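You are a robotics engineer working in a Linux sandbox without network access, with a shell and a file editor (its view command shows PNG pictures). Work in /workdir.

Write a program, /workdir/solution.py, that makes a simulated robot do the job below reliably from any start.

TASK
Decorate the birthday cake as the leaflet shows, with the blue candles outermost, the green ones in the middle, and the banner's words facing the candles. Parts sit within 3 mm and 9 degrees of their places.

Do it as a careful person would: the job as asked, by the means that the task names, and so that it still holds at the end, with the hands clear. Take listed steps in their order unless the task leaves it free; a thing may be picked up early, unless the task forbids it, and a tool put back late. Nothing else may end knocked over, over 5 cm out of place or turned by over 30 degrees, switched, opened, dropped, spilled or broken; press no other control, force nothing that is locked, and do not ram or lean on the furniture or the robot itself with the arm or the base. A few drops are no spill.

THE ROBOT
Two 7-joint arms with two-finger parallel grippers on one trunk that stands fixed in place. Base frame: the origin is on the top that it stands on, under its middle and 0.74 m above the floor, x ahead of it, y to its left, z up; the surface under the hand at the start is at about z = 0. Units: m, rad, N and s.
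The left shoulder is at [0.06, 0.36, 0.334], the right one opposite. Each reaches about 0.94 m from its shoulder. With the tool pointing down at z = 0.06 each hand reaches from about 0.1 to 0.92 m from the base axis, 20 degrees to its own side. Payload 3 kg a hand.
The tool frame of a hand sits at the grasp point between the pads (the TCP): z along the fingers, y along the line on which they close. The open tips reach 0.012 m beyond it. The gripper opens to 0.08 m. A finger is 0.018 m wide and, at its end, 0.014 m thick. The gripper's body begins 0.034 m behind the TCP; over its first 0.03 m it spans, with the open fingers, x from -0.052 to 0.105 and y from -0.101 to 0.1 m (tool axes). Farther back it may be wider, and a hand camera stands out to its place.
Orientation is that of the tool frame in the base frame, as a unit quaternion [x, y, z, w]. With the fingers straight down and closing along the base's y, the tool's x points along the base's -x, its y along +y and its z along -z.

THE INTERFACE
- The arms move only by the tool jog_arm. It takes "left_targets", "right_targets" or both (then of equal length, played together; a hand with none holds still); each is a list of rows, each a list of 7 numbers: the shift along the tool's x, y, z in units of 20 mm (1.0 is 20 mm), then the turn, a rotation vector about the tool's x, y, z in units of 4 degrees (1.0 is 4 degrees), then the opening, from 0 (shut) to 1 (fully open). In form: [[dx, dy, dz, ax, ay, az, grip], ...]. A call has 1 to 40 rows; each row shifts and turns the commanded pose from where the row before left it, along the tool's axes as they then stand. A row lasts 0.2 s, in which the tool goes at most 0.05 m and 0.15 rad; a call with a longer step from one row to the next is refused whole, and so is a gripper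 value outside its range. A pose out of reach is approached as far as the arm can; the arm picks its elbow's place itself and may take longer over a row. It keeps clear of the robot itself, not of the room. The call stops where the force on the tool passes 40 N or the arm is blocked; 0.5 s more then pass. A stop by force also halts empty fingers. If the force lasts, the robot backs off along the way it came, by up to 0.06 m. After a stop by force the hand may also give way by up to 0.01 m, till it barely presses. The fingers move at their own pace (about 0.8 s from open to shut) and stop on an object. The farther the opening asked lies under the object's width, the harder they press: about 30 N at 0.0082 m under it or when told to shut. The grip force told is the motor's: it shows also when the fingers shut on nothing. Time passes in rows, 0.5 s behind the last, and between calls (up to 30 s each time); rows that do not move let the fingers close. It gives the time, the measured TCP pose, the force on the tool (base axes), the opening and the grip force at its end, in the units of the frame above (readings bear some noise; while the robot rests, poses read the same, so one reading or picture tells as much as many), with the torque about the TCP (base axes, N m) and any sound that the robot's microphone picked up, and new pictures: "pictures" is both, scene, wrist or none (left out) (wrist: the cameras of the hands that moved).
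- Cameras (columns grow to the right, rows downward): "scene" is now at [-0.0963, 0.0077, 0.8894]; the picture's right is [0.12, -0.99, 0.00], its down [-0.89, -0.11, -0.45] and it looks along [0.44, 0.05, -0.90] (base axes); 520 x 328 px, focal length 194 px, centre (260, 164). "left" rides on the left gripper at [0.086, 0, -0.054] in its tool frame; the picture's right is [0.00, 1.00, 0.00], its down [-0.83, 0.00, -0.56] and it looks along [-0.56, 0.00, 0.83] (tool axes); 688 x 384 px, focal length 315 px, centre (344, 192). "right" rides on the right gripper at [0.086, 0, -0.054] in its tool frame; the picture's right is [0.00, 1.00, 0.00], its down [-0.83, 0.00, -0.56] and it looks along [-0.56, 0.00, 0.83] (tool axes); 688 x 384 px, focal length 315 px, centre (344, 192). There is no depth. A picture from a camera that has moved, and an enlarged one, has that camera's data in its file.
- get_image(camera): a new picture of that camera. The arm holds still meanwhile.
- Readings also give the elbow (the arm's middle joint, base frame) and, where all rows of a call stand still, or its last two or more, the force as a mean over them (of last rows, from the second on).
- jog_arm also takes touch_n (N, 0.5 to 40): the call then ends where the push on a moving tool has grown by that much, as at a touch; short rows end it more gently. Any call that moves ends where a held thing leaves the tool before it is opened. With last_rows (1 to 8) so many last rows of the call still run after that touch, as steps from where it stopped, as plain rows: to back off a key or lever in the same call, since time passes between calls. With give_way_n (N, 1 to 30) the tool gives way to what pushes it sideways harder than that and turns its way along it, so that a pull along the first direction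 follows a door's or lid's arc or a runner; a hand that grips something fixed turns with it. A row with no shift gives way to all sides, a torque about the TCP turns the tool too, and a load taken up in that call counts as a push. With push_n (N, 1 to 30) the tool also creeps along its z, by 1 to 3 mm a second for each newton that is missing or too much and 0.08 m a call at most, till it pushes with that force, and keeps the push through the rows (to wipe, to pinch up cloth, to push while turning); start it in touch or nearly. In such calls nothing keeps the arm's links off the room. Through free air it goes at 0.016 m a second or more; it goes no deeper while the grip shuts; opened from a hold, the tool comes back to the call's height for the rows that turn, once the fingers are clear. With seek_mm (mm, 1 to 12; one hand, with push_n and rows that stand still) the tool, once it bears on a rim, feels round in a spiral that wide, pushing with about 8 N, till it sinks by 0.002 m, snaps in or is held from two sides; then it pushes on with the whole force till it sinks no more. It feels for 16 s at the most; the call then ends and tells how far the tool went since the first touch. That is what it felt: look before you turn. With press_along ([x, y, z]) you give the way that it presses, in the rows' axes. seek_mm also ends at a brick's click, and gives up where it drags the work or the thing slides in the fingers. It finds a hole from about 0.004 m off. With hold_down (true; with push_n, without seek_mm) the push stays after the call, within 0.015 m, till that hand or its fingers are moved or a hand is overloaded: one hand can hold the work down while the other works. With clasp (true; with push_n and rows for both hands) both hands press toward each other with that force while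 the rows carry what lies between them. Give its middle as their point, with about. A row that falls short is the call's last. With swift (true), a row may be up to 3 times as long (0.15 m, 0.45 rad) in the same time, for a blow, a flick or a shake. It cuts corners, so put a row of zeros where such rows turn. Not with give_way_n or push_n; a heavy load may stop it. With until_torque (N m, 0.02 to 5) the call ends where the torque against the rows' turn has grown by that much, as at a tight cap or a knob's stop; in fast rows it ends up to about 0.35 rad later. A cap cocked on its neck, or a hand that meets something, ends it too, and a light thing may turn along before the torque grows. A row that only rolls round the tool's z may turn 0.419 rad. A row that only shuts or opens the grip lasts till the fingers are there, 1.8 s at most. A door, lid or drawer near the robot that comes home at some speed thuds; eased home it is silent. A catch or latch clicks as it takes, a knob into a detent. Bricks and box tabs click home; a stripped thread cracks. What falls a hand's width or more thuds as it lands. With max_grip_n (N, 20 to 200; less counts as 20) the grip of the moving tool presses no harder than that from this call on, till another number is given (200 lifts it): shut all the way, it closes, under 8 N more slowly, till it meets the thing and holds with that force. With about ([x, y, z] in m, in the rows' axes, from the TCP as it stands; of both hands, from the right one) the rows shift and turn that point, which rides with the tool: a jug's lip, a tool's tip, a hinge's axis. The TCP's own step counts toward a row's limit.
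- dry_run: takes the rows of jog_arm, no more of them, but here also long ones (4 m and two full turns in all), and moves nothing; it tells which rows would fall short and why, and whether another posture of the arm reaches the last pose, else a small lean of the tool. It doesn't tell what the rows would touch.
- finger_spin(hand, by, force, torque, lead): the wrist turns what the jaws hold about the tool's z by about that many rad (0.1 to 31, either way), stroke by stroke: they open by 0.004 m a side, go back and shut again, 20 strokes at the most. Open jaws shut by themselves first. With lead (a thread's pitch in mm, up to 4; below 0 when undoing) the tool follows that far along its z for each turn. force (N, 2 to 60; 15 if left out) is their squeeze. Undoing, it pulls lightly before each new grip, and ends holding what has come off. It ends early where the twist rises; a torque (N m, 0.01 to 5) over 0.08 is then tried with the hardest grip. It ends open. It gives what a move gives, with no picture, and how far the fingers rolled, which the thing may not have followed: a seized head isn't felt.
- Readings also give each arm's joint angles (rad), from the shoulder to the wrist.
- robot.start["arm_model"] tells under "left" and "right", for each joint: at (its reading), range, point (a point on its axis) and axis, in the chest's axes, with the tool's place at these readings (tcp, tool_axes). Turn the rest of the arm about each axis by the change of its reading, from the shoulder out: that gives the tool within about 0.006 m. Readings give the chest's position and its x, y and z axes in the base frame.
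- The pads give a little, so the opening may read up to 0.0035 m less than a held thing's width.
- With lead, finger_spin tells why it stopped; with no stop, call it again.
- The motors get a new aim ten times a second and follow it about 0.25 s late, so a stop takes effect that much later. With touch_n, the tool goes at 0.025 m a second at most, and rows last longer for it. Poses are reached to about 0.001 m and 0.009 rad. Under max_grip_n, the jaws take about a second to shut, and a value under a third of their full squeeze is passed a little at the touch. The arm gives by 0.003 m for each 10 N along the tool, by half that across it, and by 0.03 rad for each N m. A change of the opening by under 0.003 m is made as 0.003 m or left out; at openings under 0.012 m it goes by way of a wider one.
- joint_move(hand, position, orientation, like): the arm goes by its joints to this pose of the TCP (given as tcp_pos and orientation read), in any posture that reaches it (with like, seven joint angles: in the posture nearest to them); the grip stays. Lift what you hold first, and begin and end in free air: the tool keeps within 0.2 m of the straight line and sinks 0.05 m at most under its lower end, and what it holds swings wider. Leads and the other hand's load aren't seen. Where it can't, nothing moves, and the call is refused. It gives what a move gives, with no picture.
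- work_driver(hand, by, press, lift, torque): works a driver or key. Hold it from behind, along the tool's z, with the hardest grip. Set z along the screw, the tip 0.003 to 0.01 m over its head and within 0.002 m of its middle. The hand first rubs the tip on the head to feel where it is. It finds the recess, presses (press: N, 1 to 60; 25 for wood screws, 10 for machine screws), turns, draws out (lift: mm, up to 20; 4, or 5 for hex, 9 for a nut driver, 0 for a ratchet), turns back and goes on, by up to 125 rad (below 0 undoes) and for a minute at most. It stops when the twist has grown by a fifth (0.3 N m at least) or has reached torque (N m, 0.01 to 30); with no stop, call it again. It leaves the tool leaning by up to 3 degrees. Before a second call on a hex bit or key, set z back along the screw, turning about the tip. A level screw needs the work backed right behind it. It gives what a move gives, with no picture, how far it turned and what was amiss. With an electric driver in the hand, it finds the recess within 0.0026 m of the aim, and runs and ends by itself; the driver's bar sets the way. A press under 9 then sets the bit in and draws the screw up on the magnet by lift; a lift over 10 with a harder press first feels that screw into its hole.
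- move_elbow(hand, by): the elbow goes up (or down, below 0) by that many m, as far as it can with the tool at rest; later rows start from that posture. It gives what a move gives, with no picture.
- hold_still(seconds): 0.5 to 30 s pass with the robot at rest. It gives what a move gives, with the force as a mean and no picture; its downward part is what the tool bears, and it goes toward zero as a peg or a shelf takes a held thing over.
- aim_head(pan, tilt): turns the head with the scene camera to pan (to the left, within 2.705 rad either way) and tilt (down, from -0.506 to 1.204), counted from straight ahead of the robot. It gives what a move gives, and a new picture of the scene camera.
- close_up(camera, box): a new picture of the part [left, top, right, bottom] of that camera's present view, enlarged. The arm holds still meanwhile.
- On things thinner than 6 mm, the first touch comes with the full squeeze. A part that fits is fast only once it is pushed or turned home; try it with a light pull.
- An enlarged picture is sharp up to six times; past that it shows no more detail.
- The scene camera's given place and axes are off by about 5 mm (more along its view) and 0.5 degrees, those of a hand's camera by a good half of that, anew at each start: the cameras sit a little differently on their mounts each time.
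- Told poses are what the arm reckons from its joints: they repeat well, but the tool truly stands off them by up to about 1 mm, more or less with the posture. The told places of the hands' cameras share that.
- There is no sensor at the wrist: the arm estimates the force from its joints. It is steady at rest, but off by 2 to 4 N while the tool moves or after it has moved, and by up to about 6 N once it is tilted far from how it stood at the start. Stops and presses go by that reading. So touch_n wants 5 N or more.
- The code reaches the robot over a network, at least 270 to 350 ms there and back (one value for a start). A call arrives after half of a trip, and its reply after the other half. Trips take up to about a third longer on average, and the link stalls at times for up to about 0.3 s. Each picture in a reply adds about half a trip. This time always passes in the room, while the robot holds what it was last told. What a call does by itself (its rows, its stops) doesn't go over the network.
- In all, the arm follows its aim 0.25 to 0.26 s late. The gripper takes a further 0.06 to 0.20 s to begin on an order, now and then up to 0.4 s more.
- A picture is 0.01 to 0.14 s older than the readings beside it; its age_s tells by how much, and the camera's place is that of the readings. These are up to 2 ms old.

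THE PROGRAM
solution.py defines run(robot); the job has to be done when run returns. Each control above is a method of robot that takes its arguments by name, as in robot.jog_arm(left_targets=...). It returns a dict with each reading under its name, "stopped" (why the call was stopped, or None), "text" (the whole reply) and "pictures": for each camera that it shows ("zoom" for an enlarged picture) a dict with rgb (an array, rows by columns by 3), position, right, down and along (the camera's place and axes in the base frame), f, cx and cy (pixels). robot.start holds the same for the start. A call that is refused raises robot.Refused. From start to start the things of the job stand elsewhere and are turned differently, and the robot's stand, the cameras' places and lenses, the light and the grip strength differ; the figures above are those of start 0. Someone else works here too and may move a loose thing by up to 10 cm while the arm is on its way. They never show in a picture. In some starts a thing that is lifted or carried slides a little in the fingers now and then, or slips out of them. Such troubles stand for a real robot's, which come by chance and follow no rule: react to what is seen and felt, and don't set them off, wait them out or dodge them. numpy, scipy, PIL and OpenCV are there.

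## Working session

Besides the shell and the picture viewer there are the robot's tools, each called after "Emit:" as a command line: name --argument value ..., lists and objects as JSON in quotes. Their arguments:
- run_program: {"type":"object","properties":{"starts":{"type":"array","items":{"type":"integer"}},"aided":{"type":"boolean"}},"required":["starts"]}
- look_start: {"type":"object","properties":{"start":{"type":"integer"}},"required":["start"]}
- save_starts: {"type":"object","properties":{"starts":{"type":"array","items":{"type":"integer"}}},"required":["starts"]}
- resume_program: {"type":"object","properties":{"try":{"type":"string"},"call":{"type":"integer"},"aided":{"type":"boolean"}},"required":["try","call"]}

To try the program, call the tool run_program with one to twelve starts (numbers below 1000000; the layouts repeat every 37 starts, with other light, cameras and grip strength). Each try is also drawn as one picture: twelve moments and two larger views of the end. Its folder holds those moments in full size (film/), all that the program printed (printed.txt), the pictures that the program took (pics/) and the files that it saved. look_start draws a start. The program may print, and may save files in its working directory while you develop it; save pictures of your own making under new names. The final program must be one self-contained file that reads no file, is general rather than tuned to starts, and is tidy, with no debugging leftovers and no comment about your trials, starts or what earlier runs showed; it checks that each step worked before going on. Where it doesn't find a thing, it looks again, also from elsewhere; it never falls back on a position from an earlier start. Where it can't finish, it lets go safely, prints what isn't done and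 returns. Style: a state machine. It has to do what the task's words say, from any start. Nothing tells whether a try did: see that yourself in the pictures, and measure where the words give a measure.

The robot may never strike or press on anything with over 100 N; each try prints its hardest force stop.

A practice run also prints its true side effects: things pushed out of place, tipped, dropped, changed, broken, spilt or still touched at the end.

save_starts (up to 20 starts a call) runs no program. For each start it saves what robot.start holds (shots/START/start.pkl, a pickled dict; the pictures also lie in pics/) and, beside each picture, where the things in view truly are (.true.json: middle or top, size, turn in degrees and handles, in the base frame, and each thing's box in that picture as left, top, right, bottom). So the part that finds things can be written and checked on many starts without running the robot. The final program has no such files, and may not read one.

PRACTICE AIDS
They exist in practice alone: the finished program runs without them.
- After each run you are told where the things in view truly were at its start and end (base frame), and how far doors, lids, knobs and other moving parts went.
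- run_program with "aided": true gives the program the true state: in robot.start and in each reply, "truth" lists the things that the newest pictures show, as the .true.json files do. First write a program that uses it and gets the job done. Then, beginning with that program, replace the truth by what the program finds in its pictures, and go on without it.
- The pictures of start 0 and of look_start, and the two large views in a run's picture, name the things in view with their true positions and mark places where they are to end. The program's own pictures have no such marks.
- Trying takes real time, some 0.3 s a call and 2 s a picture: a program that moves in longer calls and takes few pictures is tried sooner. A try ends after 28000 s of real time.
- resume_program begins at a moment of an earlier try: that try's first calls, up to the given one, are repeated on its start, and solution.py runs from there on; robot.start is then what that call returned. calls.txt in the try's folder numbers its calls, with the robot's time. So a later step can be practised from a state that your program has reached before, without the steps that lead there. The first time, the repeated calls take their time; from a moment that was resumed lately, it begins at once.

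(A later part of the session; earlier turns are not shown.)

Emit:
run_program --starts '[37,38,39,41,42,43,44,47,49,51,52,53]' --aided true

```text
start 37: the program ran to its end; ended at 2240 s after 1112 calls; force stops 0; side effects: none; picture: runs/018_start37/film.png
truly, at the start (base frame, m): birthday cake middle [0.351, 0.041, 0.047], turned -91.0 degrees; sugar rose middle [0.517, 0.259, 0.02], turned -154.0 degrees; sugar rose middle [0.378, 0.245, 0.02], turned 14.0 degrees; striped banner post middle [0.385, -0.188, 0.081], turned -97.0 degrees; striped banner post middle [0.367, -0.338, 0.081], turned -97.0 degrees; birthday banner middle [0.334, -0.259, 0.038], turned -97.0 degrees; cake leaflet middle [0.631, 0.039, 0.133], turned -85.0 degrees; rose stand middle [0.357, 0.355, 0.015], turned -90.0 degrees
truly, at the end (base frame, m): birthday cake middle [0.361, 0.045, 0.047], turned -96.0 degrees; sugar rose middle [0.373, 0.078, 0.086], turned -107.0 degrees; sugar rose middle [0.366, 0.01, 0.086], turned -51.0 degrees; sugar rose middle [0.348, 0.046, 0.086], turned 72.0 degrees; candle holder middle [0.306, 0.001, 0.084], turned -88.0 degrees; candle holder middle [0.296, 0.071, 0.084], turned 118.0 degrees; candle holder middle [0.335, -0.021, 0.084], turned -20.0 degrees; candle holder middle [0.292, 0.034, 0.084], turned 112.0 degrees; candle holder middle [0.318, 0.1, 0.084], turned 45.0 degrees; candle holder middle [0.351, 0.115, 0.084], turned -92.0 degrees; blue candle middle [0.351, 0.116, 0.127], turned 112.0 degrees; yellow candle middle [0.318, 0.101, 0.127], turned 142.0 degrees; green candle middle [0.292, 0.034, 0.127], turned -173.0 degrees; green candle middle [0.295, 0.071, 0.127], turned -84.0 degrees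; yellow candle middle [0.307, 0.001, 0.127], turned -128.0 degrees; blue candle middle [0.335, -0.021, 0.127], turned 67.0 degrees
done 19 t=2239 real=5979 cpu=652 ['397:the seat of the white candle holder at (-50.2, -50.2) mm is not to be made out', '431:the seat of the white candle holder at (-50.2, -50.2) mm is not to be made out', '447:the seat of the white candle holder at (-50.2, -50.2) mm is not to be made out', '454:the holes in the cake are not to be made out', '525:the seat of the white candle holder at (-50.2, -50.2) mm is not to be made out', '541:the seat of the white candle holder at (-50.2, -50.2) mm is not to be made out', '559:the seat of the white candle holder at (-50.2, -50.2) mm is not to be made out', '564:the holes in the cake are not to be made out', '629:the seat of the white candle holder at (-50.2, -50.2) mm is not to be made out', '646:the seat of the white candle holder at (-50.2, -50.2) mm is not to be made out', '663:the seat of the white candle holder at (-50.2, -50.2) mm is not to be made out', '1103:no hand gets at the star']

start 38: the program ran to its end; ended at 1690 s after 705 calls; force stops 0; side effects: ck cake broken; picture: runs/018_start38/film.png
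truly, at the start (base frame, m): birthday cake middle [0.323, -0.055, 0.047], turned 92.0 degrees; sugar rose middle [0.221, 0.282, 0.02], turned -101.0 degrees; sugar rose middle [0.169, 0.238, 0.02], turned 17.0 degrees; birthday banner middle [0.36, -0.305, 0.038], turned -87.0 degrees; cake leaflet middle [0.578, -0.045, 0.133], turned -88.0 degrees; candle stand middle [0.334, -0.306, 0.026], turned -87.0 degrees
truly, at the end (base frame, m): birthday cake middle [0.323, -0.055, 0.045], turned 92.0 degrees; sugar rose middle [0.314, -0.021, 0.079], turned -17.0 degrees; sugar rose middle [0.336, -0.054, 0.079], turned -120.0 degrees; sugar rose middle [0.316, -0.089, 0.079], turned 101.0 degrees; candle holder middle [0.143, 0.074, 0.008], turned -71.0 degrees; candle holder middle [0.344, -0.122, 0.076], turned -83.0 degrees; candle holder middle [0.129, 0.025, 0.012], turned 175.0 degrees; candle holder middle [0.375, -0.103, 0.076], turned -84.0 degrees; blue candle middle [0.314, -0.307, 0.043], turned -87.0 degrees; yellow candle middle [0.266, -0.25, 0.043], turned -87.0 degrees; green candle middle [0.273, -0.369, 0.043], turned -87.0 degrees; green candle middle [0.311, -0.247, 0.043], turned -87.0 degrees; yellow candle middle [0.317, -0.367, 0.043], turned -87.0 degrees; blue candle middle [0.269, -0.31, 0.043], turned -87.0 degrees; striped banner post middle [0.279, -0.116, 0.118], turned -103.0 degrees; striped banner post middle [0.273, 0.004, 0.118], turned 152.0 degrees
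done 10 t=1689 real=4956 cpu=668 ['205:the right camera gets no view of the seat', '275:the left hand did not get hold of the banner', '304:the seat of the teal banner at (0, 48) mm is not to be made out', '388:the star is not to be made out in the fingers', '459:the seat of the white candle holder at (-68.6, -18.4) mm is not to be made out', '484:the seat of the white candle holder at (-68.6, -18.4) mm is not to be made out', '567:the seat of the white candle holder at (-50.2, -50.2) mm is not to be made out', '590:the seat of the white candle holder at (-50.2, -50.2) mm is not to be made out', '597:the right camera gets no view of the seat', '627:the seat of the white candle holder at (-50.2, -50.2) mm is not to be made out', '638:the right arm finds no way', '692:the right arm finds no way']

start 39: the program ran to its end; ended at 1777 s after 854 calls; force stops 0; side effects: none; picture: runs/018_start39/film.png
truly, at the start (base frame, m): birthday cake middle [0.291, -0.04, 0.047], turned 176.0 degrees; sugar rose middle [0.625, 0.252, 0.02], turned 115.0 degrees; sugar rose middle [0.581, 0.367, 0.021], turned -29.0 degrees; sugar rose middle [0.187, 0.27, 0.02], turned 31.0 degrees; candle holder middle [0.5, 0.154, 0.008], turned 53.0 degrees; striped banner post middle [0.461, -0.276, 0.081], turned -112.0 degrees; striped banner post middle [0.405, -0.416, 0.081], turned -112.0 degrees; birthday banner middle [0.394, -0.331, 0.038], turned -112.0 degrees; gold star middle [0.445, -0.322, 0.048], turned -112.0 degrees; gold star middle [0.424, -0.374, 0.048], turned -112.0 degrees; cake leaflet middle [0.62, -0.048, 0.133], turned -87.0 degrees; candle stand middle [0.37, -0.321, 0.026], turned -112.0 degrees; rose stand middle [0.357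, 0.255, 0.015], turned -90.0 degrees
truly, at the end (base frame, m): birthday cake middle [0.291, -0.04, 0.047], turned 176.0 degrees; sugar rose middle [0.256, -0.046, 0.086], turned 120.0 degrees; sugar rose middle [0.325, -0.05, 0.086], turned -21.0 degrees; sugar rose middle [0.292, -0.025, 0.086], turned -2.0 degrees; candle holder middle [0.345, 0.007, 0.084], turned 114.0 degrees; candle holder middle [0.244, 0.014, 0.084], turned 34.0 degrees; candle holder middle [0.224, -0.017, 0.084], turned -11.0 degrees; candle holder middle [0.36, -0.026, 0.084], turned -68.0 degrees; candle holder middle [0.277, 0.03, 0.084], turned -105.0 degrees; candle holder middle [0.314, 0.027, 0.084], turned 101.0 degrees; blue candle middle [0.36, -0.027, 0.127], turned -79.0 degrees; yellow candle middle [0.344, 0.007, 0.127], turned -34.0 degrees; green candle middle [0.277, 0.03, 0.127], turned -110.0 degrees; green candle middle [0.313, 0.028, 0.127], turned -49.0 degrees; yellow candle middle [0.245, 0.014, 0.127], turned -94.0 degrees; blue candle middle [0.224, -0.016, 0.127], turned -34.0 degrees
done 20 t=1777 real=4588 cpu=516 ['315:the right arm finds no way', '454:the seat of the white candle holder at (-18.4, -68.6) mm is not to be made out']

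start 41: the program ran to its end; ended at 3872 s after 1404 calls; force stops 0; side effects: none; picture: runs/018_start41/film.png
truly, at the start (base frame, m): birthday cake middle [0.261, -0.261, 0.047], turned 0.0 degrees; sugar rose middle [0.489, -0.146, 0.021], turned 14.0 degrees; sugar rose middle [0.406, -0.099, 0.02], turned -21.0 degrees; sugar rose middle [0.501, -0.237, 0.021], turned 34.0 degrees; candle holder middle [0.333, -0.08, 0.012], turned -7.0 degrees; candle holder middle [0.399, -0.365, 0.008], turned -136.0 degrees; candle holder middle [0.312, 0.217, 0.012], turned 170.0 degrees; candle holder middle [0.514, 0.117, 0.013], turned 97.0 degrees; blue candle middle [0.26, -0.539, 0.043], turned -96.0 degrees; green candle middle [0.267, -0.479, 0.043], turned -96.0 degrees; yellow candle middle [0.254, -0.599, 0.043], turned -96.0 degrees; striped banner post middle [0.356, -0.473, 0.081], turned -96.0 degrees; striped banner post middle [0.339, -0.623, 0.081], turned -96.0 degrees; birthday banner middle [0.306, -0.544, 0.038], turned -96.0 degrees; gold star middle [0.353, -0.521, 0.048], turned -96.0 degrees; gold star middle [0.347, -0.577, 0.048], turned -96.0 degrees
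truly, at the end (base frame, m): birthday cake middle [0.261, -0.261, 0.047], turned 0.0 degrees; sugar rose middle [0.227, -0.253, 0.086], turned -103.0 degrees; sugar rose middle [0.261, -0.275, 0.086], turned -127.0 degrees; sugar rose middle [0.294, -0.253, 0.086], turned 112.0 degrees; candle holder middle [0.424, -0.168, 0.012], turned 12.0 degrees; candle holder middle [0.168, -0.063, 0.008], turned 124.0 degrees; candle holder middle [0.461, -0.554, 0.012], turned -71.0 degrees; candle holder middle [0.105, 0.109, 0.013], turned -41.0 degrees; candle holder middle [0.591, 0.125, 0.013], turned -4.0 degrees; candle holder middle [0.126, -0.035, 0.013], turned 39.0 degrees; blue candle middle [0.261, -0.537, 0.043], turned -97.0 degrees; yellow candle middle [0.223, -0.471, 0.043], turned -97.0 degrees; green candle middle [0.209, -0.591, 0.043], turned -97.0 degrees; green candle middle [0.268, -0.476, 0.043], turned -100.0 degrees; yellow candle middle [0.254, -0.596, 0.043], turned -97.0 degrees; blue candle middle [0.216, -0.531, 0.043], turned -97.0 degrees
done 8 t=3871 real=9874 cpu=1728 ['194:the post does not come to rest over its seat', '457:the candle holder is no longer there', '1024:no hand gets at the candle holder', '1115:no hand gets at the candle holder', '1220:no hand gets at the candle holder', '1309:no hand gets at the candle holder', '1350:the seat of the green candle in the stand is not to be made out', '1369:the seat of the green candle in the stand is not to be made out', '1396:no hand gets at the candle holder', '1396:no hand gets at the candle holder', '1403:no hand gets at the candle holder', '1403:no hand gets at the candle holder']

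start 42: the program ran to its end; ended at 2105 s after 1018 calls; force stops 0; side effects: none; picture: runs/018_start42/film.png
truly, at the start (base frame, m): birthday cake middle [0.306, -0.25, 0.047], turned 97.0 degrees; sugar rose middle [0.143, -0.036, 0.021], turned -73.0 degrees; sugar rose middle [0.563, 0.098, 0.021], turned 91.0 degrees; sugar rose middle [0.54, -0.084, 0.02], turned -28.0 degrees; candle holder middle [0.52, 0.188, 0.013], turned 46.0 degrees; candle holder middle [0.466, 0.164, 0.008], turned 8.0 degrees; striped banner post middle [0.329, -0.457, 0.081], turned -97.0 degrees; striped banner post middle [0.312, -0.607, 0.081], turned -97.0 degrees; birthday banner middle [0.278, -0.528, 0.038], turned -97.0 degrees; cake leaflet middle [0.593, -0.31, 0.133], turned -82.0 degrees; candle stand middle [0.253, -0.525, 0.026], turned -97.0 degrees; rose stand middle [0.357, 0.055, 0.015], turned -90.0 degrees
truly, at the end (base frame, m): birthday cake middle [0.306, -0.25, 0.047], turned 97.0 degrees; sugar rose middle [0.302, -0.285, 0.086], turned 63.0 degrees; sugar rose middle [0.32, -0.249, 0.086], turned 64.0 degrees; sugar rose middle [0.294, -0.218, 0.086], turned -75.0 degrees; candle holder middle [0.377, -0.261, 0.084], turned 87.0 degrees; candle holder middle [0.362, -0.294, 0.084], turned -164.0 degrees; candle holder middle [0.35, -0.195, 0.084], turned -131.0 degrees; candle holder middle [0.333, -0.316, 0.084], turned 51.0 degrees; candle holder middle [0.317, -0.18, 0.084], turned 73.0 degrees; candle holder middle [0.373, -0.224, 0.084], turned -167.0 degrees; blue candle middle [0.333, -0.317, 0.127], turned 6.0 degrees; yellow candle middle [0.363, -0.294, 0.127], turned -53.0 degrees; green candle middle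 [0.373, -0.224, 0.127], turned -100.0 degrees; green candle middle [0.377, -0.261, 0.127], turned -8.0 degrees; yellow candle middle [0.35, -0.195, 0.127], turned -68.0 degrees; blue candle middle [0.317, -0.18, 0.127], turned 50.0 degrees
done 20 t=2104 real=5544 cpu=626 ['443:the yellow star at (60, 48) mm has not gone home', '478:the left arm finds no way', '711:the left camera gets no view of the seat', '729:the seat of the white candle holder at (50.2, -50.2) mm is not to be made out', '797:the seat of the white candle holder at (68.6, -18.4) mm is not to be made out']

start 43: the program ran to its end; ended at 2203 s after 1046 calls; force stops 0; side effects: none; picture: runs/018_start43/film.png
truly, at the start (base frame, m): birthday cake middle [0.365, -0.339, 0.047], turned -88.0 degrees; sugar rose middle [0.182, -0.02, 0.02], turned 148.0 degrees; sugar rose middle [0.488, -0.05, 0.02], turned 6.0 degrees; sugar rose middle [0.506, -0.127, 0.021], turned -154.0 degrees; candle holder middle [0.114, -0.158, 0.008], turned 115.0 degrees; candle holder middle [0.516, -0.164, 0.008], turned -169.0 degrees; candle holder middle [0.638, -0.072, 0.013], turned 85.0 degrees; blue candle middle [0.205, -0.589, 0.043], turned -97.0 degrees; yellow candle middle [0.168, -0.524, 0.043], turned -97.0 degrees; green candle middle [0.152, -0.643, 0.043], turned -97.0 degrees; green candle middle [0.212, -0.53, 0.043], turned -97.0 degrees; yellow candle middle [0.197, -0.649, 0.043], turned -97.0 degrees; blue candle middle [0.16, -0.583, 0.043], turned -97.0 degrees; striped banner post middle [0.302, -0.525, 0.081], turned -97.0 degrees; striped banner post middle [0.282, -0.675, 0.081], turned -97.0 degrees; birthday banner middle [0.25, -0.595, 0.038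], turned -97.0 degrees
truly, at the end (base frame, m): birthday cake middle [0.365, -0.339, 0.047], turned -88.0 degrees; sugar rose middle [0.374, -0.373, 0.086], turned -173.0 degrees; sugar rose middle [0.351, -0.34, 0.086], turned -155.0 degrees; sugar rose middle [0.371, -0.305, 0.086], turned 78.0 degrees; candle holder middle [0.295, -0.324, 0.084], turned -21.0 degrees; candle holder middle [0.297, -0.361, 0.084], turned 154.0 degrees; candle holder middle [0.312, -0.291, 0.084], turned -150.0 degrees; candle holder middle [0.316, -0.392, 0.084], turned -81.0 degrees; candle holder middle [0.349, -0.408, 0.084], turned -36.0 degrees; candle holder middle [0.344, -0.271, 0.084], turned 147.0 degrees; blue candle middle [0.344, -0.271, 0.127], turned 19.0 degrees; yellow candle middle [0.313, -0.291, 0.127], turned 48.0 degrees; green candle middle [0.297, -0.361, 0.127], turned -101.0 degrees; green candle middle [0.296, -0.324, 0.127], turned -12.0 degrees; yellow candle middle [0.316, -0.392, 0.127], turned -72.0 degrees; blue candle middle [0.349, -0.408, 0.127], turned -56.0 degrees
done 20 t=2202 real=5734 cpu=751 ['250:the seat of the teal banner at (0, 48) mm is not to be made out', '400:the left arm finds no way', '405:the left arm finds no way', '410:the left arm finds no way', '422:the left arm finds no way', '442:the candle holder is no longer there', '742:no camera gets a view', '752:a part is not to be found', '770:no camera gets a view']

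start 44: the program ran to its end; ended at 1893 s after 871 calls; force stops 0; side effects: none; picture: runs/018_start44/film.png
truly, at the start (base frame, m): birthday cake middle [0.315, -0.048, 0.047], turned -3.0 degrees; sugar rose middle [0.557, 0.413, 0.02], turned 133.0 degrees; sugar rose middle [0.281, 0.414, 0.02], turned -51.0 degrees; sugar rose middle [0.476, 0.172, 0.02], turned -146.0 degrees; candle holder middle [0.569, 0.263, 0.008], turned 30.0 degrees; candle holder middle [0.472, 0.287, 0.013], turned -140.0 degrees; candle holder middle [0.451, 0.009, 0.008], turned 97.0 degrees; candle holder middle [0.126, 0.191, 0.008], turned -26.0 degrees; striped banner post middle [0.375, -0.272, 0.081], turned -100.0 degrees; striped banner post middle [0.349, -0.42, 0.081], turned -100.0 degrees; birthday banner middle [0.321, -0.34, 0.038], turned -100.0 degrees; gold star middle [0.369, -0.32, 0.048], turned -100.0 degrees; gold star middle [0.359, -0.375, 0.048], turned -100.0 degrees; cake leaflet middle [0.641, -0.03, 0.133], turned -90.0 degrees; candle stand middle [0.295, -0.335, 0.026], turned -100.0 degrees; rose stand middle [0.353, 0.245, 0.015], turned -96.0 degrees
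truly, at the end (base frame, m): birthday cake middle [0.315, -0.048, 0.047], turned -3.0 degrees; sugar rose middle [0.282, -0.038, 0.086], turned -177.0 degrees; sugar rose middle [0.35, -0.042, 0.086], turned -53.0 degrees; sugar rose middle [0.315, -0.062, 0.086], turned -164.0 degrees; candle holder middle [0.382, -0.07, 0.084], turned -73.0 degrees; candle holder middle [0.362, -0.102, 0.084], turned 96.0 degrees; candle holder middle [0.246, -0.062, 0.084], turned -13.0 degrees; candle holder middle [0.329, -0.117, 0.084], turned 93.0 degrees; candle holder middle [0.293, -0.115, 0.084], turned 167.0 degrees; candle holder middle [0.262, -0.095, 0.084], turned 62.0 degrees; blue candle middle [0.246, -0.062, 0.127], turned -168.0 degrees; yellow candle middle [0.262, -0.095, 0.127], turned -139.0 degrees; green candle middle [0.329, -0.117, 0.127], turned -139.0 degrees; green candle middle [0.293, -0.115, 0.127], turned -109.0 degrees; yellow candle middle [0.362, -0.101, 0.127], turned -63.0 degrees; blue candle middle [0.382, -0.07, 0.127], turned 176.0 degrees
done 20 t=1893 real=5029 cpu=703 ['366:the left arm finds no way', '369:the left arm finds no way', '470:the right arm finds no way']

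start 47: the program ran to its end; ended at 1394 s after 654 calls; force stops 0; side effects: ck holder4 is still touched; picture: runs/018_start47/film.png
truly, at the start (base frame, m): birthday cake middle [0.389, -0.209, 0.047], turned -87.0 degrees; sugar rose middle [0.57, 0.188, 0.02], turned -98.0 degrees; sugar rose middle [0.504, -0.037, 0.02], turned -99.0 degrees; sugar rose middle [0.14, -0.027, 0.021], turned 57.0 degrees; striped banner post middle [0.336, -0.444, 0.081], turned -80.0 degrees; striped banner post middle [0.362, -0.593, 0.081], turned -80.0 degrees; birthday banner middle [0.308, -0.527, 0.038], turned -80.0 degrees; gold star middle [0.347, -0.491, 0.048], turned -80.0 degrees; gold star middle [0.356, -0.547, 0.048], turned -80.0 degrees; cake leaflet middle [0.641, -0.23, 0.133], turned -90.0 degrees; rose stand middle [0.357, 0.055, 0.015], turned -90.0 degrees; candle stand middle [0.283, -0.531, 0.026], turned -80.0 degrees
truly, at the end (base frame, m): birthday cake middle [0.348, -0.249, 0.047], turned -84.0 degrees; sugar rose middle [0.36, -0.282, 0.086], turned -180.0 degrees; sugar rose middle [0.334, -0.25, 0.086], turned 137.0 degrees; sugar rose middle [0.352, -0.215, 0.086], turned 24.0 degrees; candle holder middle [0.323, -0.183, 0.084], turned -112.0 degrees; candle holder middle [0.334, -0.161, 0.11], turned -170.0 degrees; blue candle middle [0.263, -0.535, 0.043], turned -80.0 degrees; yellow candle middle [0.208, -0.483, 0.043], turned -80.0 degrees; green candle middle [0.229, -0.602, 0.043], turned -80.0 degrees; green candle middle [0.252, -0.476, 0.043], turned -80.0 degrees; yellow candle middle [0.273, -0.594, 0.043], turned -80.0 degrees; blue candle middle [0.219, -0.543, 0.043], turned -80.0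 degrees; striped banner post middle [0.388, -0.184, 0.122], turned -159.0 degrees; striped banner post middle [0.402, -0.302, 0.122], turned 63.0 degrees; birthday banner middle [0.395, -0.243, 0.167], turned -84.0 degrees; gold star middle [0.411, -0.218, 0.092], turned -118.0 degrees
done 9 t=1394 real=3885 cpu=454 ['52:the right camera gets no view of the seat', '182:the right camera gets no view of the seat', '417:the seat of the white candle holder at (-50.2, -50.2) mm is not to be made out', '444:the seat of the white candle holder at (-50.2, -50.2) mm is not to be made out', '461:the seat of the white candle holder at (-50.2, -50.2) mm is not to be made out', '469:the holes in the cake are not to be made out', '526:the seat of the white candle holder at (-50.2, -50.2) mm is not to be made out', '542:the seat of the white candle holder at (-50.2, -50.2) mm is not to be made out', '560:the seat of the white candle holder at (-50.2, -50.2) mm is not to be made out', '565:the holes in the cake are not to be made out', '605:the seat of the white candle holder at (-50.2, -50.2) mm is not to be made out', '625:the seat of the white candle holder at (-50.2, -50.2) mm is not to be made out']

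start 49: the program ran to its end; ended at 3939 s after 1355 calls; force stops 0; side effects: none; picture: runs/018_start49/film.png
truly, at the start (base frame, m): birthday cake middle [0.258, -0.209, 0.047], turned 7.0 degrees; sugar rose middle [0.416, 0.196, 0.02], turned 134.0 degrees; sugar rose middle [0.504, 0.049, 0.021], turned -3.0 degrees; sugar rose middle [0.121, 0.211, 0.021], turned 30.0 degrees; candle holder middle [0.401, -0.133, 0.013], turned -64.0 degrees; candle holder middle [0.452, -0.204, 0.008], turned -55.0 degrees; candle holder middle [0.501, -0.194, 0.008], turned -31.0 degrees; blue candle middle [0.266, -0.512, 0.043], turned -96.0 degrees; green candle middle [0.273, -0.452, 0.043], turned -96.0 degrees; yellow candle middle [0.259, -0.571, 0.043], turned -96.0 degrees; striped banner post middle [0.362, -0.445, 0.081], turned -96.0 degrees; striped banner post middle [0.345, -0.595, 0.081], turned -96.0 degrees; birthday banner middle [0.312, -0.517, 0.038], turned -96.0 degrees; gold star middle [0.359, -0.494, 0.048], turned -96.0 degrees; gold star middle [0.352, -0.549, 0.048], turned -96.0 degrees; cake leaflet middle [0.644, -0.273, 0.133], turned -90.0 degrees
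truly, at the end (base frame, m): birthday cake middle [0.258, -0.209, 0.047], turned 7.0 degrees; sugar rose middle [0.29, -0.197, 0.086], turned -54.0 degrees; sugar rose middle [0.223, -0.205, 0.086], turned -61.0 degrees; sugar rose middle [0.259, -0.222, 0.086], turned 170.0 degrees; candle holder middle [0.218, 0.017, 0.008], turned -138.0 degrees; candle holder middle [0.442, -0.148, 0.013], turned -89.0 degrees; candle holder middle [0.436, -0.273, 0.008], turned 80.0 degrees; candle holder middle [0.436, -0.396, 0.008], turned 33.0 degrees; candle holder middle [0.157, 0.089, 0.008], turned -157.0 degrees; blue candle middle [0.266, -0.511, 0.043], turned -97.0 degrees; yellow candle middle [0.228, -0.447, 0.043], turned 129.0 degrees; green candle middle [0.215, -0.566, 0.043], turned -96.0 degrees; green candle middle [0.273, -0.451, 0.043], turned -90.0 degrees; yellow candle middle [0.259, -0.571, 0.043], turned -96.0 degrees; blue candle middle [0.221, -0.506, 0.043], turned -96.0 degrees; striped banner post middle [0.193, -0.169, 0.122], turned -159.0 degrees
done 8 t=3937 real=10294 cpu=1814 ['96:the rose is no longer there', '466:the left hand did not get hold of the candle holder', '549:the left hand did not get hold of the candle holder', '1010:no hand gets at the candle holder', '1016:the holes in the cake are not to be made out', '1098:the candle does not go in', '1120:no hand gets at the candle holder', '1209:no hand gets at the candle holder', '1298:no hand gets at the candle holder', '1303:the holes in the cake are not to be made out', '1354:no hand gets at the candle holder', '1354:no hand gets at the candle holder']

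start 51: the program ran to its end; ended at 2022 s after 927 calls; force stops 0; side effects: none; picture: runs/018_start51/film.png
truly, at the start (base frame, m): birthday cake middle [0.399, -0.069, 0.047], turned -90.0 degrees; sugar rose middle [0.223, 0.112, 0.021], turned -116.0 degrees; sugar rose middle [0.531, 0.211, 0.021], turned 53.0 degrees; striped banner post middle [0.412, -0.301, 0.081], turned -79.0 degrees; striped banner post middle [0.44, -0.449, 0.081], turned -79.0 degrees; birthday banner middle [0.385, -0.384, 0.038], turned -79.0 degrees; gold star middle [0.423, -0.348, 0.048], turned -79.0 degrees; gold star middle [0.433, -0.403, 0.048], turned -79.0 degrees; cake leaflet middle [0.648, -0.049, 0.133], turned -89.0 degrees; candle stand middle [0.359, -0.389, 0.026], turned -79.0 degrees
truly, at the end (base frame, m): birthday cake middle [0.399, -0.069, 0.047], turned -90.0 degrees; sugar rose middle [0.407, -0.103, 0.086], turned 28.0 degrees; sugar rose middle [0.385, -0.069, 0.086], turned -32.0 degrees; sugar rose middle [0.407, -0.035, 0.086], turned 75.0 degrees; candle holder middle [0.331, -0.088, 0.084], turned 153.0 degrees; candle holder middle [0.348, -0.018, 0.084], turned 94.0 degrees; candle holder middle [0.33, -0.051, 0.084], turned 9.0 degrees; candle holder middle [0.349, -0.12, 0.084], turned -4.0 degrees; candle holder middle [0.381, -0.001, 0.084], turned 51.0 degrees; candle holder middle [0.381, -0.137, 0.084], turned -2.0 degrees; blue candle middle [0.381, -0.001, 0.127], turned 60.0 degrees; yellow candle middle [0.348, -0.018, 0.127], turned 45.0 degrees; green candle middle [0.33, -0.088, 0.127], turned -119.0 degrees; green candle middle [0.33, -0.051, 0.127], turned 120.0 degrees; yellow candle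 middle [0.348, -0.12, 0.127], turned 103.0 degrees; blue candle middle [0.381, -0.138, 0.127], turned 60.0 degrees
done 19 t=2021 real=5135 cpu=604 ['264:the seat of the teal banner at (0, 48) mm is not to be made out', '871:no camera gets a view', '871:no camera gets a view', '882:no camera gets a view', '890:a part is not to be found', '904:no camera gets a view', '906:no camera gets a view', '909:a part is not to be found', '919:no camera gets a view', '919:no camera gets a view', '923:no camera gets a view', '925:no camera gets a view']

start 52: the program ran to its end; ended at 1605 s after 800 calls; force stops 1, the hardest at 40 N; side effects: ck holder5 is still touched; picture: runs/018_start52/film.png
truly, at the start (base frame, m): birthday cake middle [0.386, -0.118, 0.047], turned 179.0 degrees; sugar rose middle [0.26, -0.032, 0.021], turned -56.0 degrees; sugar rose middle [0.548, 0.245, 0.02], turned 109.0 degrees; sugar rose middle [0.247, 0.117, 0.021], turned 85.0 degrees; striped banner post middle [0.408, -0.361, 0.081], turned -96.0 degrees; striped banner post middle [0.392, -0.511, 0.081], turned -96.0 degrees; birthday banner middle [0.359, -0.432, 0.038], turned -96.0 degrees; gold star middle [0.405, -0.409, 0.048], turned -96.0 degrees; gold star middle [0.399, -0.465, 0.048], turned -96.0 degrees; cake leaflet middle [0.635, -0.122, 0.133], turned -92.0 degrees; candle stand middle [0.333, -0.429, 0.026], turned -96.0 degrees; rose stand middle [0.357, 0.155, 0.015], turned -90.0 degrees
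truly, at the end (base frame, m): birthday cake middle [0.402, -0.124, 0.047], turned -173.0 degrees; sugar rose middle [0.437, -0.128, 0.086], turned 61.0 degrees; sugar rose middle [0.369, -0.136, 0.086], turned 128.0 degrees; sugar rose middle [0.401, -0.11, 0.086], turned 87.0 degrees; candle holder middle [0.446, -0.069, 0.084], turned 149.0 degrees; candle holder middle [0.412, -0.054, 0.084], turned 32.0 degrees; candle holder middle [0.376, -0.057, 0.084], turned -153.0 degrees; candle holder middle [0.468, -0.098, 0.084], turned -9.0 degrees; candle holder middle [0.335, -0.064, 0.112], turned -173.0 degrees; blue candle middle [0.313, -0.427, 0.043], turned -96.0 degrees; yellow candle middle [0.274, -0.363, 0.043], turned -96.0 degrees; green candle middle [0.262, -0.482, 0.043], turned -96.0 degrees; green candle middle [0.319, -0.368, 0.043], turned -96.0 degrees; yellow candle middle [0.307, -0.487, 0.043], turned -96.0 degrees; blue candle middle [0.268, -0.423, 0.043], turned -96.0 degrees; striped banner post middle [0.466, -0.166, 0.122], turned -39.0 degrees
done 12 t=1604 real=4340 cpu=459 ['335:the left hand did not get hold of the candle holder', '491:the left arm was stopped on its way: stopped (left hand): the force on the tool passed its limit at 40 N (the readings are from after the stop); the commanded pose is now the measured one', '517:the seat of the white candle holder at (18.4, -68.6) mm is not to be made out', '615:the seat of the white candle holder at (50.2, -50.2) mm is not to be made out', '631:the seat of the white candle holder at (50.2, -50.2) mm is not to be made out', '657:the seat of the white candle holder at (50.2, -50.2) mm is not to be made out', '663:the holes in the cake are not to be made out', '697:the seat of the white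 candle holder at (50.2, -50.2) mm is not to be made out', '719:the seat of the white candle holder at (50.2, -50.2) mm is not to be made out', '736:the seat of the white candle holder at (50.2, -50.2) mm is not to be made out', '743:the holes in the cake are not to be made out', '780:the seat of the white candle holder at (50.2, -50.2) mm is not to be made out']

start 53: the program ran to its end; ended at 1849 s after 893 calls; force stops 0; side effects: none; picture: runs/018_start53/film.png
truly, at the start (base frame, m): 
truly, at the end (base frame, m): birthday cake middle [0.367, 0.057, 0.047], turned -95.0 degrees; sugar rose middle [0.371, 0.023, 0.086], turned -76.0 degrees; sugar rose middle [0.377, 0.091, 0.086], turned 99.0 degrees; sugar rose middle [0.352, 0.059, 0.086], turned 98.0 degrees; candle holder middle [0.299, 0.082, 0.084], turned -146.0 degrees; candle holder middle [0.296, 0.044, 0.084], turned 139.0 degrees; candle holder middle [0.354, 0.128, 0.084], turned -103.0 degrees; candle holder middle [0.342, -0.01, 0.084], turned 148.0 degrees; candle holder middle [0.321, 0.112, 0.084], turned -14.0 degrees; candle holder middle [0.313, 0.012, 0.084], turned 49.0 degrees; blue candle middle [0.354, 0.128, 0.127], turned 100.0 degrees; yellow candle middle [0.321, 0.112, 0.127], turned 144.0 degrees; green candle middle [0.296, 0.044, 0.127], turned 99.0 degrees; green candle middle [0.299, 0.082, 0.127], turned -51.0 degrees; yellow candle middle [0.313, 0.012, 0.127], turned -155.0 degrees; blue candle middle [0.342, -0.01, 0.127], turned 84.0 degrees
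done 20 t=1849 real=5009 cpu=588 ['616:the left arm finds no way', '763:the left arm finds no way']
```

```bash
cd /workdir; grep -H "MOVED\|SOUND" runs/018_*/log.txt | cut -c1-200; cat dev/tr.sh; cat dev/fm.py
```

```text
runs/018_start37/log.txt:    MOVED [355] birthday cake [351.  41.  47.] -91.0 -> [361.  45.  47.] -96.0
runs/018_start37/log.txt:    SOUND ['heard: thud, thud']
runs/018_start38/log.txt:    MOVED [272] birthday cake [323. -55.  47.] 92.0 -> [323. -55.  45.] 92.0
runs/018_start39/log.txt:    MOVED [126] cake leaflet [620. -48. 133.] -87.0 -> [642. -36. 133.] -93.0
runs/018_start42/log.txt:    MOVED [505] cake leaflet [ 593. -310.  133.] -82.0 -> [ 596. -307.  133.] -82.0
runs/018_start47/log.txt:    MOVED [409] birthday cake [ 389. -209.   47.] -87.0 -> [ 362. -236.   47.] -85.0
runs/018_start47/log.txt:    MOVED [410] birthday cake [ 362. -236.   47.] -85.0 -> [ 348. -249.   47.] -84.0
runs/018_start47/log.txt:    SOUND ['heard: thud']
runs/018_start52/log.txt:    MOVED [493] birthday cake [ 386. -118.   47.] 179.0 -> [ 402. -124.   47.] -173.0
#!/bin/bash
# tr.sh run [before] [which]: context before troubles
awk -v B=${2:-8} -v W="${3:-}" '{ if ($0 !~ /^      alt/) {buf[++n]=$0} } /!! TROUBLE/{k++; if (W=="" || index(","W",", ","k",")) {for(i=n-B;i<n;i++) if(i>last) print substr(buf[i],1,'${4:-190}'); print "-----"}; last=n}' /workdir/runs/$1/log.txt
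import sys,cv2,numpy as np
# fm.py run n n n ...  -> v/a.png ; packs the fit overlays into rows of tiles
run=sys.argv[1]; tiles=[]; sc=0.66; cols=3
for n in sys.argv[2:]:
    if n[0]=='s': sc=float(n[1:]); cols=int(1400/688/sc+.3); continue
    im=cv2.imread(f'/workdir/runs/{run}/fits/{int(n):03d}.jpg')
    tiles+=[cv2.resize(im[:,i:i+688],None,fx=sc,fy=sc,interpolation=cv2.INTER_AREA) for i in range(0,im.shape[1],688)]
while len(tiles)%cols: tiles.append(tiles[0]*0)
cv2.imwrite('/workdir/v/a.png',np.vstack([np.hstack(tiles[i:i+cols]) for i in range(0,len(tiles),cols)]))
```

```bash
cd /workdir; grep -H "stopped" runs/018_*/log.txt | cut -c10-210 | grep -v "^$" | head -60
```

```text
start38/log.txt:    [273] jog left n=11 d=[ 1.1 -0.2 51.4] g=16.0 open=15.4 F=[ 0.2 -1.  -1.4] stopped in row 5 (left hand): the arm was blocked (forearm on something outside); the commanded pose is no
start42/log.txt:    [441] jog left n=4 d=[ -0.    0.1 -50. ] g=22.0 open=22.3 F=[-1.6 -1.7 -0.7] stopped in row 4 (left hand): the arm was blocked (hand on something outside); the commanded pose is now
start49/log.txt:    [464] jog left n=11 d=[-1.8 -1.7 51.5] g=60.0 open=59.6 F=[-2.3  1.8  0.1] stopped in row 5 (left hand): the arm was blocked (forearm on something outside); the commanded pose is no
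start49/log.txt:    [547] jog left n=10 d=[-0.1 -0.1 50. ] g=46.0 open=46.2 F=[-0.8 -0.1  1.7] stopped in row 10 (left hand): the arm was blocked (forearm on something outside); the commanded pose is n
start49/log.txt:    [1097] jog right n=7 d=[ 4.2 -0.   4.7] g=0.0 open=7.0 F=[-0.9  1.5 -2.4] stopped in row 6 (right hand): the force on the tool changed by as much as was asked; the commanded pose no
start52/log.txt:    [491] move left [379.3 -45.5 223.7] dq=0.08 open=16.0 stopped (left hand): the force on the tool passed its limit at 40 N (the readings are from after the stop); the commanded pose 
start52/log.txt:the left arm was stopped on its way: stopped (left hand): the force on the tool passed its limit at 40 N (the readings are from after the stop); the commanded pose is now the measured o
```

```bash
cd /workdir; ctx(){ grep -n "\[$2\]" runs/018_start$1/log.txt | head -1 | cut -d: -f1 | xargs -I{} awk -v n={} -v a=$3 -v b=$4 'NR>=n-a && NR<=n+b {print substr($0,1,170)}' runs/018_start$1/log.txt; echo ------; }; declare -f ctx > dev/ctx.sh; ctx 38 273 16 6; ctx 37 355 14 3; ctx 52 491 10 2; ctx 39 126 10 2
```

```text
  fit#86 fit_seated post q=0.80 sup=[0.78, 0.83] seen=[134, 72] strain=1.0 d=[-0.1  0.5  1. ] rot=0.0 at=[272.5   3.1 123.4] tilt=0.3
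the yellow post at (60, 48) mm is in place
  truth [('striped banner post', [273.0, 3.0, 122.0], 0, 152.0)] mine [272.5   3.1 123.4]
== choose call=264 t=669 real=1811 cpu=283 pics=109 seat=the yellow post at (60, 48) mm
== plan call=264 t=669 real=1812 cpu=284 pics=109 seat=the teal banner at (0, 48) mm
== approach call=264 t=669 real=1813 cpu=285 pics=109 seat=the teal banner at (0, 48) mm
  reach left w=3 lean=22 cost=1.3 at=[ 358.9 -304.5   49.5] z=[0.02, -0.37, -0.93]
    [265] move right [ 448.6 -474.1  530. ] dq=0.02 open=38.3 
    [266] move left [ 380.4 -161.3  219.5] dq=0.01 open=15.4 
    [267] move left [ 357.9 -285.8  145.9] dq=0.04 open=15.4 
    [268] jog left n=1 d=[0. 0. 0.] g=16.0 open=15.4 F=[ 1.  -0.1 -0.4] 
  fit#87 refit_board board q=0.96 sup=[0.96] seen=[290] strain=1.3 d=[ 1.2  0.4 -0.3] rot=0.0 at=[ 334.1 -306.6   11.7] tilt=0.0
  fit#88 measure_part banner q=0.90 sup=[0.9] seen=[265] strain=2.1 d=[ 0.2 -1.3 -0.5] rot=1.1 at=[ 360.3 -306.6   37.5] tilt=1.1
    [271] jog left n=2 d=[19.2  0.7 46.8] g=16.0 open=15.4 F=[ 1.2 -1.  -0.3] 
    MOVED [272] birthday cake [323. -55.  47.] 92.0 -> [323. -55.  45.] 92.0
  fit#89 measure_part banner q=0.82 sup=[0.87, 0.78] seen=[190, 248] strain=2.6 d=[-0.3 -0.7 -1. ] rot=0.6 at=[ 360.  -307.3   36.5] tilt=1.6
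    [273] jog left n=11 d=[ 1.1 -0.2 51.4] g=16.0 open=15.4 F=[ 0.2 -1.  -1.4] stopped in row 5 (left hand): the arm was blocked (forearm on something outside); the comma
    [274] jog left n=1 d=[0. 0. 0.] g=21.4 open=21.5 F=[ 0.  -0.9 -1.6] 
    [275] jog left n=1 d=[12.4 -2.7 -2.6] g=21.4 open=21.5 F=[ 0.2 -1.7 -0.2] 
the left hand did not get hold of the banner
!! TROUBLE
== recover call=275 t=691 real=1850 cpu=286 pics=112 seat=the teal banner at (0, 48) mm
== choose call=275 t=691 real=1850 cpu=286 pics=112 seat=the teal banner at (0, 48) mm
------
    [343] move left [519.4 340.7 115.5] dq=0.04 open=16.2 
    [344] jog left n=1 d=[0. 0. 0.] g=16.0 open=16.2 F=[-1.1  0.6  1.2] 
  stay wood 29 0.66
  fit#117 refit_board board q=0.89 sup=[0.89] seen=[571] strain=1.0 d=[-1.5  1.3 -0.2] rot=0.2 at=[355.1 357.1  14.8] tilt=0.0
  fit#118 measure_part candle holder q=0.88 sup=[0.86, 0.89] seen=[86, 127] strain=0.9 d=[ 1.3 -1.   0. ] rot=0.8 at=[491.2 348.8  13.2] tilt=110.3
    [347] jog left n=2 d=[23.   1.1 44.5] g=16.0 open=16.2 F=[-0.5 -0.3  1.2] 
  fit#119 measure_part candle holder q=0.88 sup=[0.88, 0.84, 0.9] seen=[87, 75, 127] strain=1.2 d=[ 1.  -0.2  0.3] rot=0.3 at=[491.9 348.6  13.3] tilt=110.7
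    [349] jog left n=10 d=[ 0.5  0.1 49.8] g=16.0 open=16.2 F=[-0.3 -0.3  1.3] 
    [350] jog left n=1 d=[0. 0. 0.] g=0.0 open=2.9 F=[-0.4 -0.1  1.2] 
    [351] jog left n=8 d=[-33.1  -0.4 -72.8] g=0.0 open=2.9 F=[-0.6 -0.4  0.2] 
== carry call=351 t=646 real=1664 cpu=174 pics=152 seat=the white candle holder at (-50.2, -50.2) mm
== hand_over call=352 t=646 real=1667 cpu=174 pics=153 seat=the white candle holder at (-50.2, -50.2) mm
    [353] jog right n=1 d=[0. 0. 0.] g=24.0 open=23.6 F=[-0.7  2.7 -0.4] 
    [354] move right [325.  138.7 149.6] dq=0.01 open=23.6 
    MOVED [355] birthday cake [351.  41.  47.] -91.0 -> [361.  45.  47.] -96.0
    [355] move right [435.  147.9 428.7] dq=0.02 open=23.6 
    SOUND ['heard: thud, thud']
    [356] move right [ 478.8 -382.7  602.6] dq=0.05 open=23.6 
------
  fit#143 measure_held candle holder q=0.94 sup=[0.91, 0.96] seen=[44, 52] strain=1.3 d=[ 0.4 -0.7 -1.7] rot=0.0 at=[372.1 -49.6 164.2] tilt=0.5
    [486] jog right n=4 d=[-49.8   2.1  18.6] g=0.0 open=13.3 F=[1.9 0.3 0.4] 
  fit#144 register hole q=0.89 sup=[0.0, 0.89] seen=[0, 12] strain=0.3 d=[-0.  0. -0.] rot=0.0 at=[369.2 -48.8  86.5] tilt=0.0
  fit#145 measure_held candle holder q=0.87 sup=[0.91, 0.85] seen=[44, 79] strain=0.3 d=[0.  0.1 0.1] rot=0.0 at=[368.6 -48.9 111.4] tilt=0.4
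    [489] move left [413.3 -66.6 299.9] dq=0.01 open=16.0 
    REFUSED joint_move it found no way there; nothing moved [0.175, 0.724, 1.15, 1.613, -0.58, 1.715, -3.401] from {'left': [0.396, 0.562, 0.572, 1.431, -0.08, 1.876, -2.
    [490] move left [382.6 -90.5 269.2] dq=0.01 open=16.0 
    REFUSED joint_move it found no way there; nothing moved [0.175, 0.724, 1.15, 1.613, -0.58, 1.715, -3.401] from {'left': [0.284, 0.648, 0.864, 1.517, -0.333, 1.803, -3
    REFUSED joint_move it found no way there; nothing moved [0.229, 0.686, 1.007, 1.565, -0.456, 1.759, -3.238] from {'left': [0.284, 0.648, 0.864, 1.517, -0.333, 1.803, 
    REFUSED joint_move it found no way there; nothing moved [0.257, 0.667, 0.935, 1.541, -0.395, 1.781, -3.156] from {'left': [0.284, 0.648, 0.864, 1.517, -0.333, 1.803, 
    [491] move left [379.3 -45.5 223.7] dq=0.08 open=16.0 stopped (left hand): the force on the tool passed its limit at 40 N (the readings are from after the stop); the 
the left arm was stopped on its way: stopped (left hand): the force on the tool passed its limit at 40 N (the readings are from after the stop); the commanded pose is now
!! TROUBLE
------
== choose call=118 t=240 real=620 cpu=74 pics=58 seat=the red rose at (-34, 8) mm
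== plan call=118 t=240 real=623 cpu=75 pics=58 seat=the red rose at (34, 8) mm
== approach call=118 t=240 real=624 cpu=76 pics=58 seat=the red rose at (34, 8) mm
  reach left w=4 lean=114 cost=3.5 at=[617.1 250.8  31.8] z=[0.03, -0.53, -0.85]
    [119] move left [482.4 247.3  98. ] dq=0.01 open=16.1 
    [120] move left [615.8 277.2 124.2] dq=0.02 open=16.1 
    [121] jog left n=1 d=[0. 0. 0.] g=16.0 open=16.1 F=[-0.4 -1.3  1.4] 
  fit#42 measure_part rose q=0.75 sup=[0.81, 0.7] seen=[104, 115] strain=1.9 d=[ 1.5 -1.4  0.4] rot=3.7 at=[623.6 253.4  20.5] tilt=141.0
    [124] jog left n=2 d=[-24.7  12.7  42.2] g=16.0 open=16.1 F=[ 0.  -0.4  1.9] 
  fit#43 measure_part rose q=0.78 sup=[0.82, 0.85, 0.7] seen=[104, 103, 115] strain=1.6 d=[ 0.8 -0.4  0.5] rot=0.4 at=[624.6 253.   20.7] tilt=140.8
    MOVED [126] cake leaflet [620. -48. 133.] -87.0 -> [642. -36. 133.] -93.0
    [126] jog left n=11 d=[-0.  -0.4 50.1] g=16.0 open=16.1 F=[1.7 0.2 2.1] 
    [127] jog left n=1 d=[0. 0. 0.] g=0.0 open=3.0 F=[2.  0.1 1.5] 
------
```

```bash
cd /workdir; source dev/ctx.sh; ctx 47 409 22 6; ctx 42 505 6 2;  ctx 42 441 3 8; ctx 49 464 8 3; sed -n '266,275p' runs/018_start38/calls.txt | cut -c1-200; ls runs/018_start38/pics | sed -n 1,6p
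```

```text
    [389] move right [228.2  37.6 117.4] dq=0.01 open=16.2 
    [390] jog right n=1 d=[0. 0. 0.] g=24.0 open=24.2 F=[ 0.1  1.4 -1.4] 
  fit#122 refit_board board q=0.98 sup=[0.98] seen=[167] strain=0.2 d=[-0. -0.  0.] rot=0.0 at=[357.2  55.   15. ] tilt=0.0
  fit#123 measure_part candle holder q=0.89 sup=[0.92, 0.87] seen=[96, 111] strain=0.9 d=[ 1.2 -0.8  0.3] rot=0.0 at=[210.8  29.6   8. ] tilt=68.7
    [393] jog right n=2 d=[ 3.1  4.6 49.1] g=24.0 open=24.2 F=[0.1 0.7 0.8] 
  fit#124 measure_part candle holder q=0.90 sup=[0.92, 0.93, 0.87] seen=[96, 87, 111] strain=1.5 d=[0.2 0.  0.7] rot=0.0 at=[210.8  29.6   8.4] tilt=68.7
    [395] jog right n=11 d=[ 0.   0.3 50.4] g=24.0 open=24.2 F=[ 1.7  0.8 -1.7] 
    [396] jog right n=1 d=[0. 0. 0.] g=0.0 open=13.1 F=[ 1.7  0.8 -1.6] 
    [397] jog right n=8 d=[ -3.9  -6.  -79.7] g=0.0 open=13.1 F=[-0.7  1.  -1.4] 
== carry call=397 t=877 real=2209 cpu=291 pics=156 seat=the white candle holder at (-50.2, -50.2) mm
  fit#125 measure_held candle holder q=0.88 sup=[0.88] seen=[43] strain=1.5 d=[-0.7 -0.1 -0.4] rot=4.3 at=[210.4  29.4  87.9] tilt=64.3
== align call=398 t=877 real=2211 cpu=291 pics=157 seat=the white candle holder at (-50.2, -50.2) mm
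  reach right w=14 lean=62 cost=2.1 at=[ 334.9 -160.9  106.1] z=[0.47, -0.74, -0.47]
    [399] move right [ 334.9 -160.9  186.1] dq=0.02 open=13.1 
    [400] move left [541.2 350.5 370.1] dq=0.06 open=24.2 
    [401] move left [519.3 -84.2 205.8] dq=0.01 open=24.2 
  fit#126 register hole q=0.78 sup=[0.0, 0.78] seen=[0, 14] strain=0.1 d=[-0.3 -0.1 -0. ] rot=0.0 at=[ 335.1 -162.    86. ] tilt=0.0
  fit#127 measure_held candle holder q=0.90 sup=[0.86, 0.93] seen=[39, 51] strain=2.1 d=[ 0.  -0.  -0.7] rot=5.8 at=[ 335.7 -161.9  164.9] tilt=6.1
    [406] jog right n=4 d=[-50.5   0.1  21. ] g=0.0 open=13.1 F=[1.  3.4 1.8] 
  fit#128 register hole q=0.87 sup=[0.0, 0.87] seen=[0, 14] strain=0.3 d=[-0.  0.  0.] rot=0.0 at=[ 335.1 -161.9   86. ] tilt=0.0
  fit#129 measure_held candle holder q=0.92 sup=[0.93, 0.92] seen=[37, 36] strain=0.6 d=[-0.3  0.3  0.6] rot=0.0 at=[ 334.7 -162.4  110.8] tilt=0.4
    REFUSED joint_move it found no way there; nothing moved [0.223, 0.953, 1.27, 1.552, -1.048, 1.242, -3.363] from {'left': [0.363, 0.567, 0.417, 1.625, 0.014, 1.204, -3
    MOVED [409] birthday cake [ 389. -209.   47.] -87.0 -> [ 362. -236.   47.] -85.0
    [409] move left [ 431.9 -178.4  187. ] dq=0.01 open=23.7 
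    REFUSED joint_move it found no way there; nothing moved [0.223, 0.953, 1.27, 1.552, -1.048, 1.242, -3.363] from {'left': [0.293, 0.759, 0.841, 1.588, -0.518, 1.223, -
    REFUSED joint_move it found no way there; nothing moved [0.258, 0.856, 1.055, 1.57, -0.783, 1.232, -3.315] from {'left': [0.293, 0.759, 0.841, 1.588, -0.518, 1.223, -
    REFUSED joint_move it found no way there; nothing moved [0.275, 0.807, 0.948, 1.579, -0.65, 1.228, -3.29] from {'left': [0.293, 0.759, 0.841, 1.588, -0.518, 1.223, -3
    MOVED [410] birthday cake [ 362. -236.   47.] -85.0 -> [ 348. -249.   47.] -84.0
    [410] move left [ 364.  -261.7  287.5] dq=0.02 open=24.2 
------
    [502] jog left n=1 d=[0. 0. 0.] g=16.0 open=16.1 F=[0.2 0.7 0.8] 
    [503] jog left n=4 d=[ -0.   -0.1 -50. ] g=16.0 open=16.1 F=[-1.5  1.6 -0.7] 
== carry call=503 t=1041 real=2690 cpu=304 pics=199 seat=the white candle holder at (-68.6, -18.4) mm
  fit#162 measure_held candle holder q=0.90 sup=[0.9] seen=[76] strain=0.6 d=[0.5 0.2 0. ] rot=0.0 at=[488.6  51.6 252.2] tilt=48.2
== align call=504 t=1041 real=2693 cpu=304 pics=200 seat=the white candle holder at (-68.6, -18.4) mm
  reach right w=14 lean=24 cost=0.9 at=[ 333.1 -315.9  107.7] z=[-0.31, 0.25, -0.92]
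    MOVED [505] cake leaflet [ 593. -310.  133.] -82.0 -> [ 596. -307.  133.] -82.0
    [505] move right [ 333.1 -315.9  187.7] dq=0.05 open=13.3 
    [506] move left [ 388.2 -168.7  169.6] dq=0.01 open=16.1 
------
    [438] jog left n=3 d=[-4.3 -0.3 -2.3] g=0.0 open=11.2 F=[-2.1 -1.2  4.8] 
    [439] jog left n=1 d=[-1.5 -0.2 -0.7] g=0.0 open=11.2 F=[-1.4  0.7  4.9] 
    [440] jog left n=1 d=[0. 0. 0.] g=22.0 open=22.3 F=[-1.8 -0.6  1.6] 
    [441] jog left n=4 d=[ -0.    0.1 -50. ] g=22.0 open=22.3 F=[-1.6 -1.7 -0.7] stopped in row 4 (left hand): the arm was blocked (hand on something outside); the comman
== check call=441 t=888 real=2272 cpu=219 pics=175 seat=the yellow star at (60, 48) mm
  fit#147 fit_seated star q=0.59 sup=[0.66, 0.53] seen=[121, 119] strain=4.6 d=[ 2.6  0.5 -1.4] rot=12.4 at=[ 255.3 -197.4  205.1] tilt=9.2
the yellow star at (60, 48) mm has not gone home
!! TROUBLE
== recover call=443 t=888 real=2278 cpu=220 pics=177 seat=the yellow star at (60, 48) mm
== choose call=443 t=888 real=2278 cpu=220 pics=177 seat=the yellow star at (60, 48) mm
== plan call=443 t=888 real=2279 cpu=220 pics=177 seat=the yellow star at (60, 48) mm
== approach call=443 t=888 real=2280 cpu=221 pics=177 seat=the yellow star at (60, 48) mm
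------
== plan call=457 t=988 real=2536 cpu=328 pics=191 seat=the white candle holder at (-68.6, -18.4) mm
== approach call=457 t=988 real=2548 cpu=333 pics=191 seat=the white candle holder at (-68.6, -18.4) mm
  reach left w=50 lean=77 cost=1.4 at=[ 504.2 -189.    20.2] z=[0.21, 0.03, -0.98]
    [458] move left [ 493.9 -190.3  119.1] dq=0.03 open=45.5 
    [459] jog left n=1 d=[0. 0. 0.] g=60.0 open=59.6 F=[-2.2  1.3  1. ] 
  fit#158 measure_part candle holder q=0.89 sup=[0.91, 0.87] seen=[104, 123] strain=1.8 d=[ 2.6 -1.   0.3] rot=0.2 at=[ 501.3 -192.1    8. ] tilt=68.8
    [462] jog left n=2 d=[-7.9 -3.3 49.1] g=60.0 open=59.6 F=[-1.8  1.9 -3.2] 
  fit#159 measure_part candle holder q=0.89 sup=[0.91, 0.92, 0.87] seen=[103, 99, 123] strain=1.7 d=[ 0.4 -0.5  0.5] rot=0.2 at=[ 501.7 -192.6    8.3] tilt=68.7
    [464] jog left n=11 d=[-1.8 -1.7 51.5] g=60.0 open=59.6 F=[-2.3  1.8  0.1] stopped in row 5 (left hand): the arm was blocked (forearm on something outside); the comma
    [465] jog left n=1 d=[0. 0. 0.] g=65.6 open=65.6 F=[ 0.   1.8 -0.7] 
    [466] jog left n=1 d=[-2.4 -5.7 -3.4] g=65.6 open=65.6 F=[-0.9  0.3 -1.2] 
the left hand did not get hold of the candle holder
------
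266 678.8 s joint_move
267 681.7 s joint_move
268 682.8 s jog_arm
269 683.2 s get_image
270 683.9 s close_up
271 685.5 s jog_arm
272 685.8 s close_up
273 688.7 s jog_arm
274 690.0 s jog_arm
275 691.0 s jog_arm
000_left.json
000_left.png
000_right.json
000_right.png
000_scene.json
000_scene.png
```

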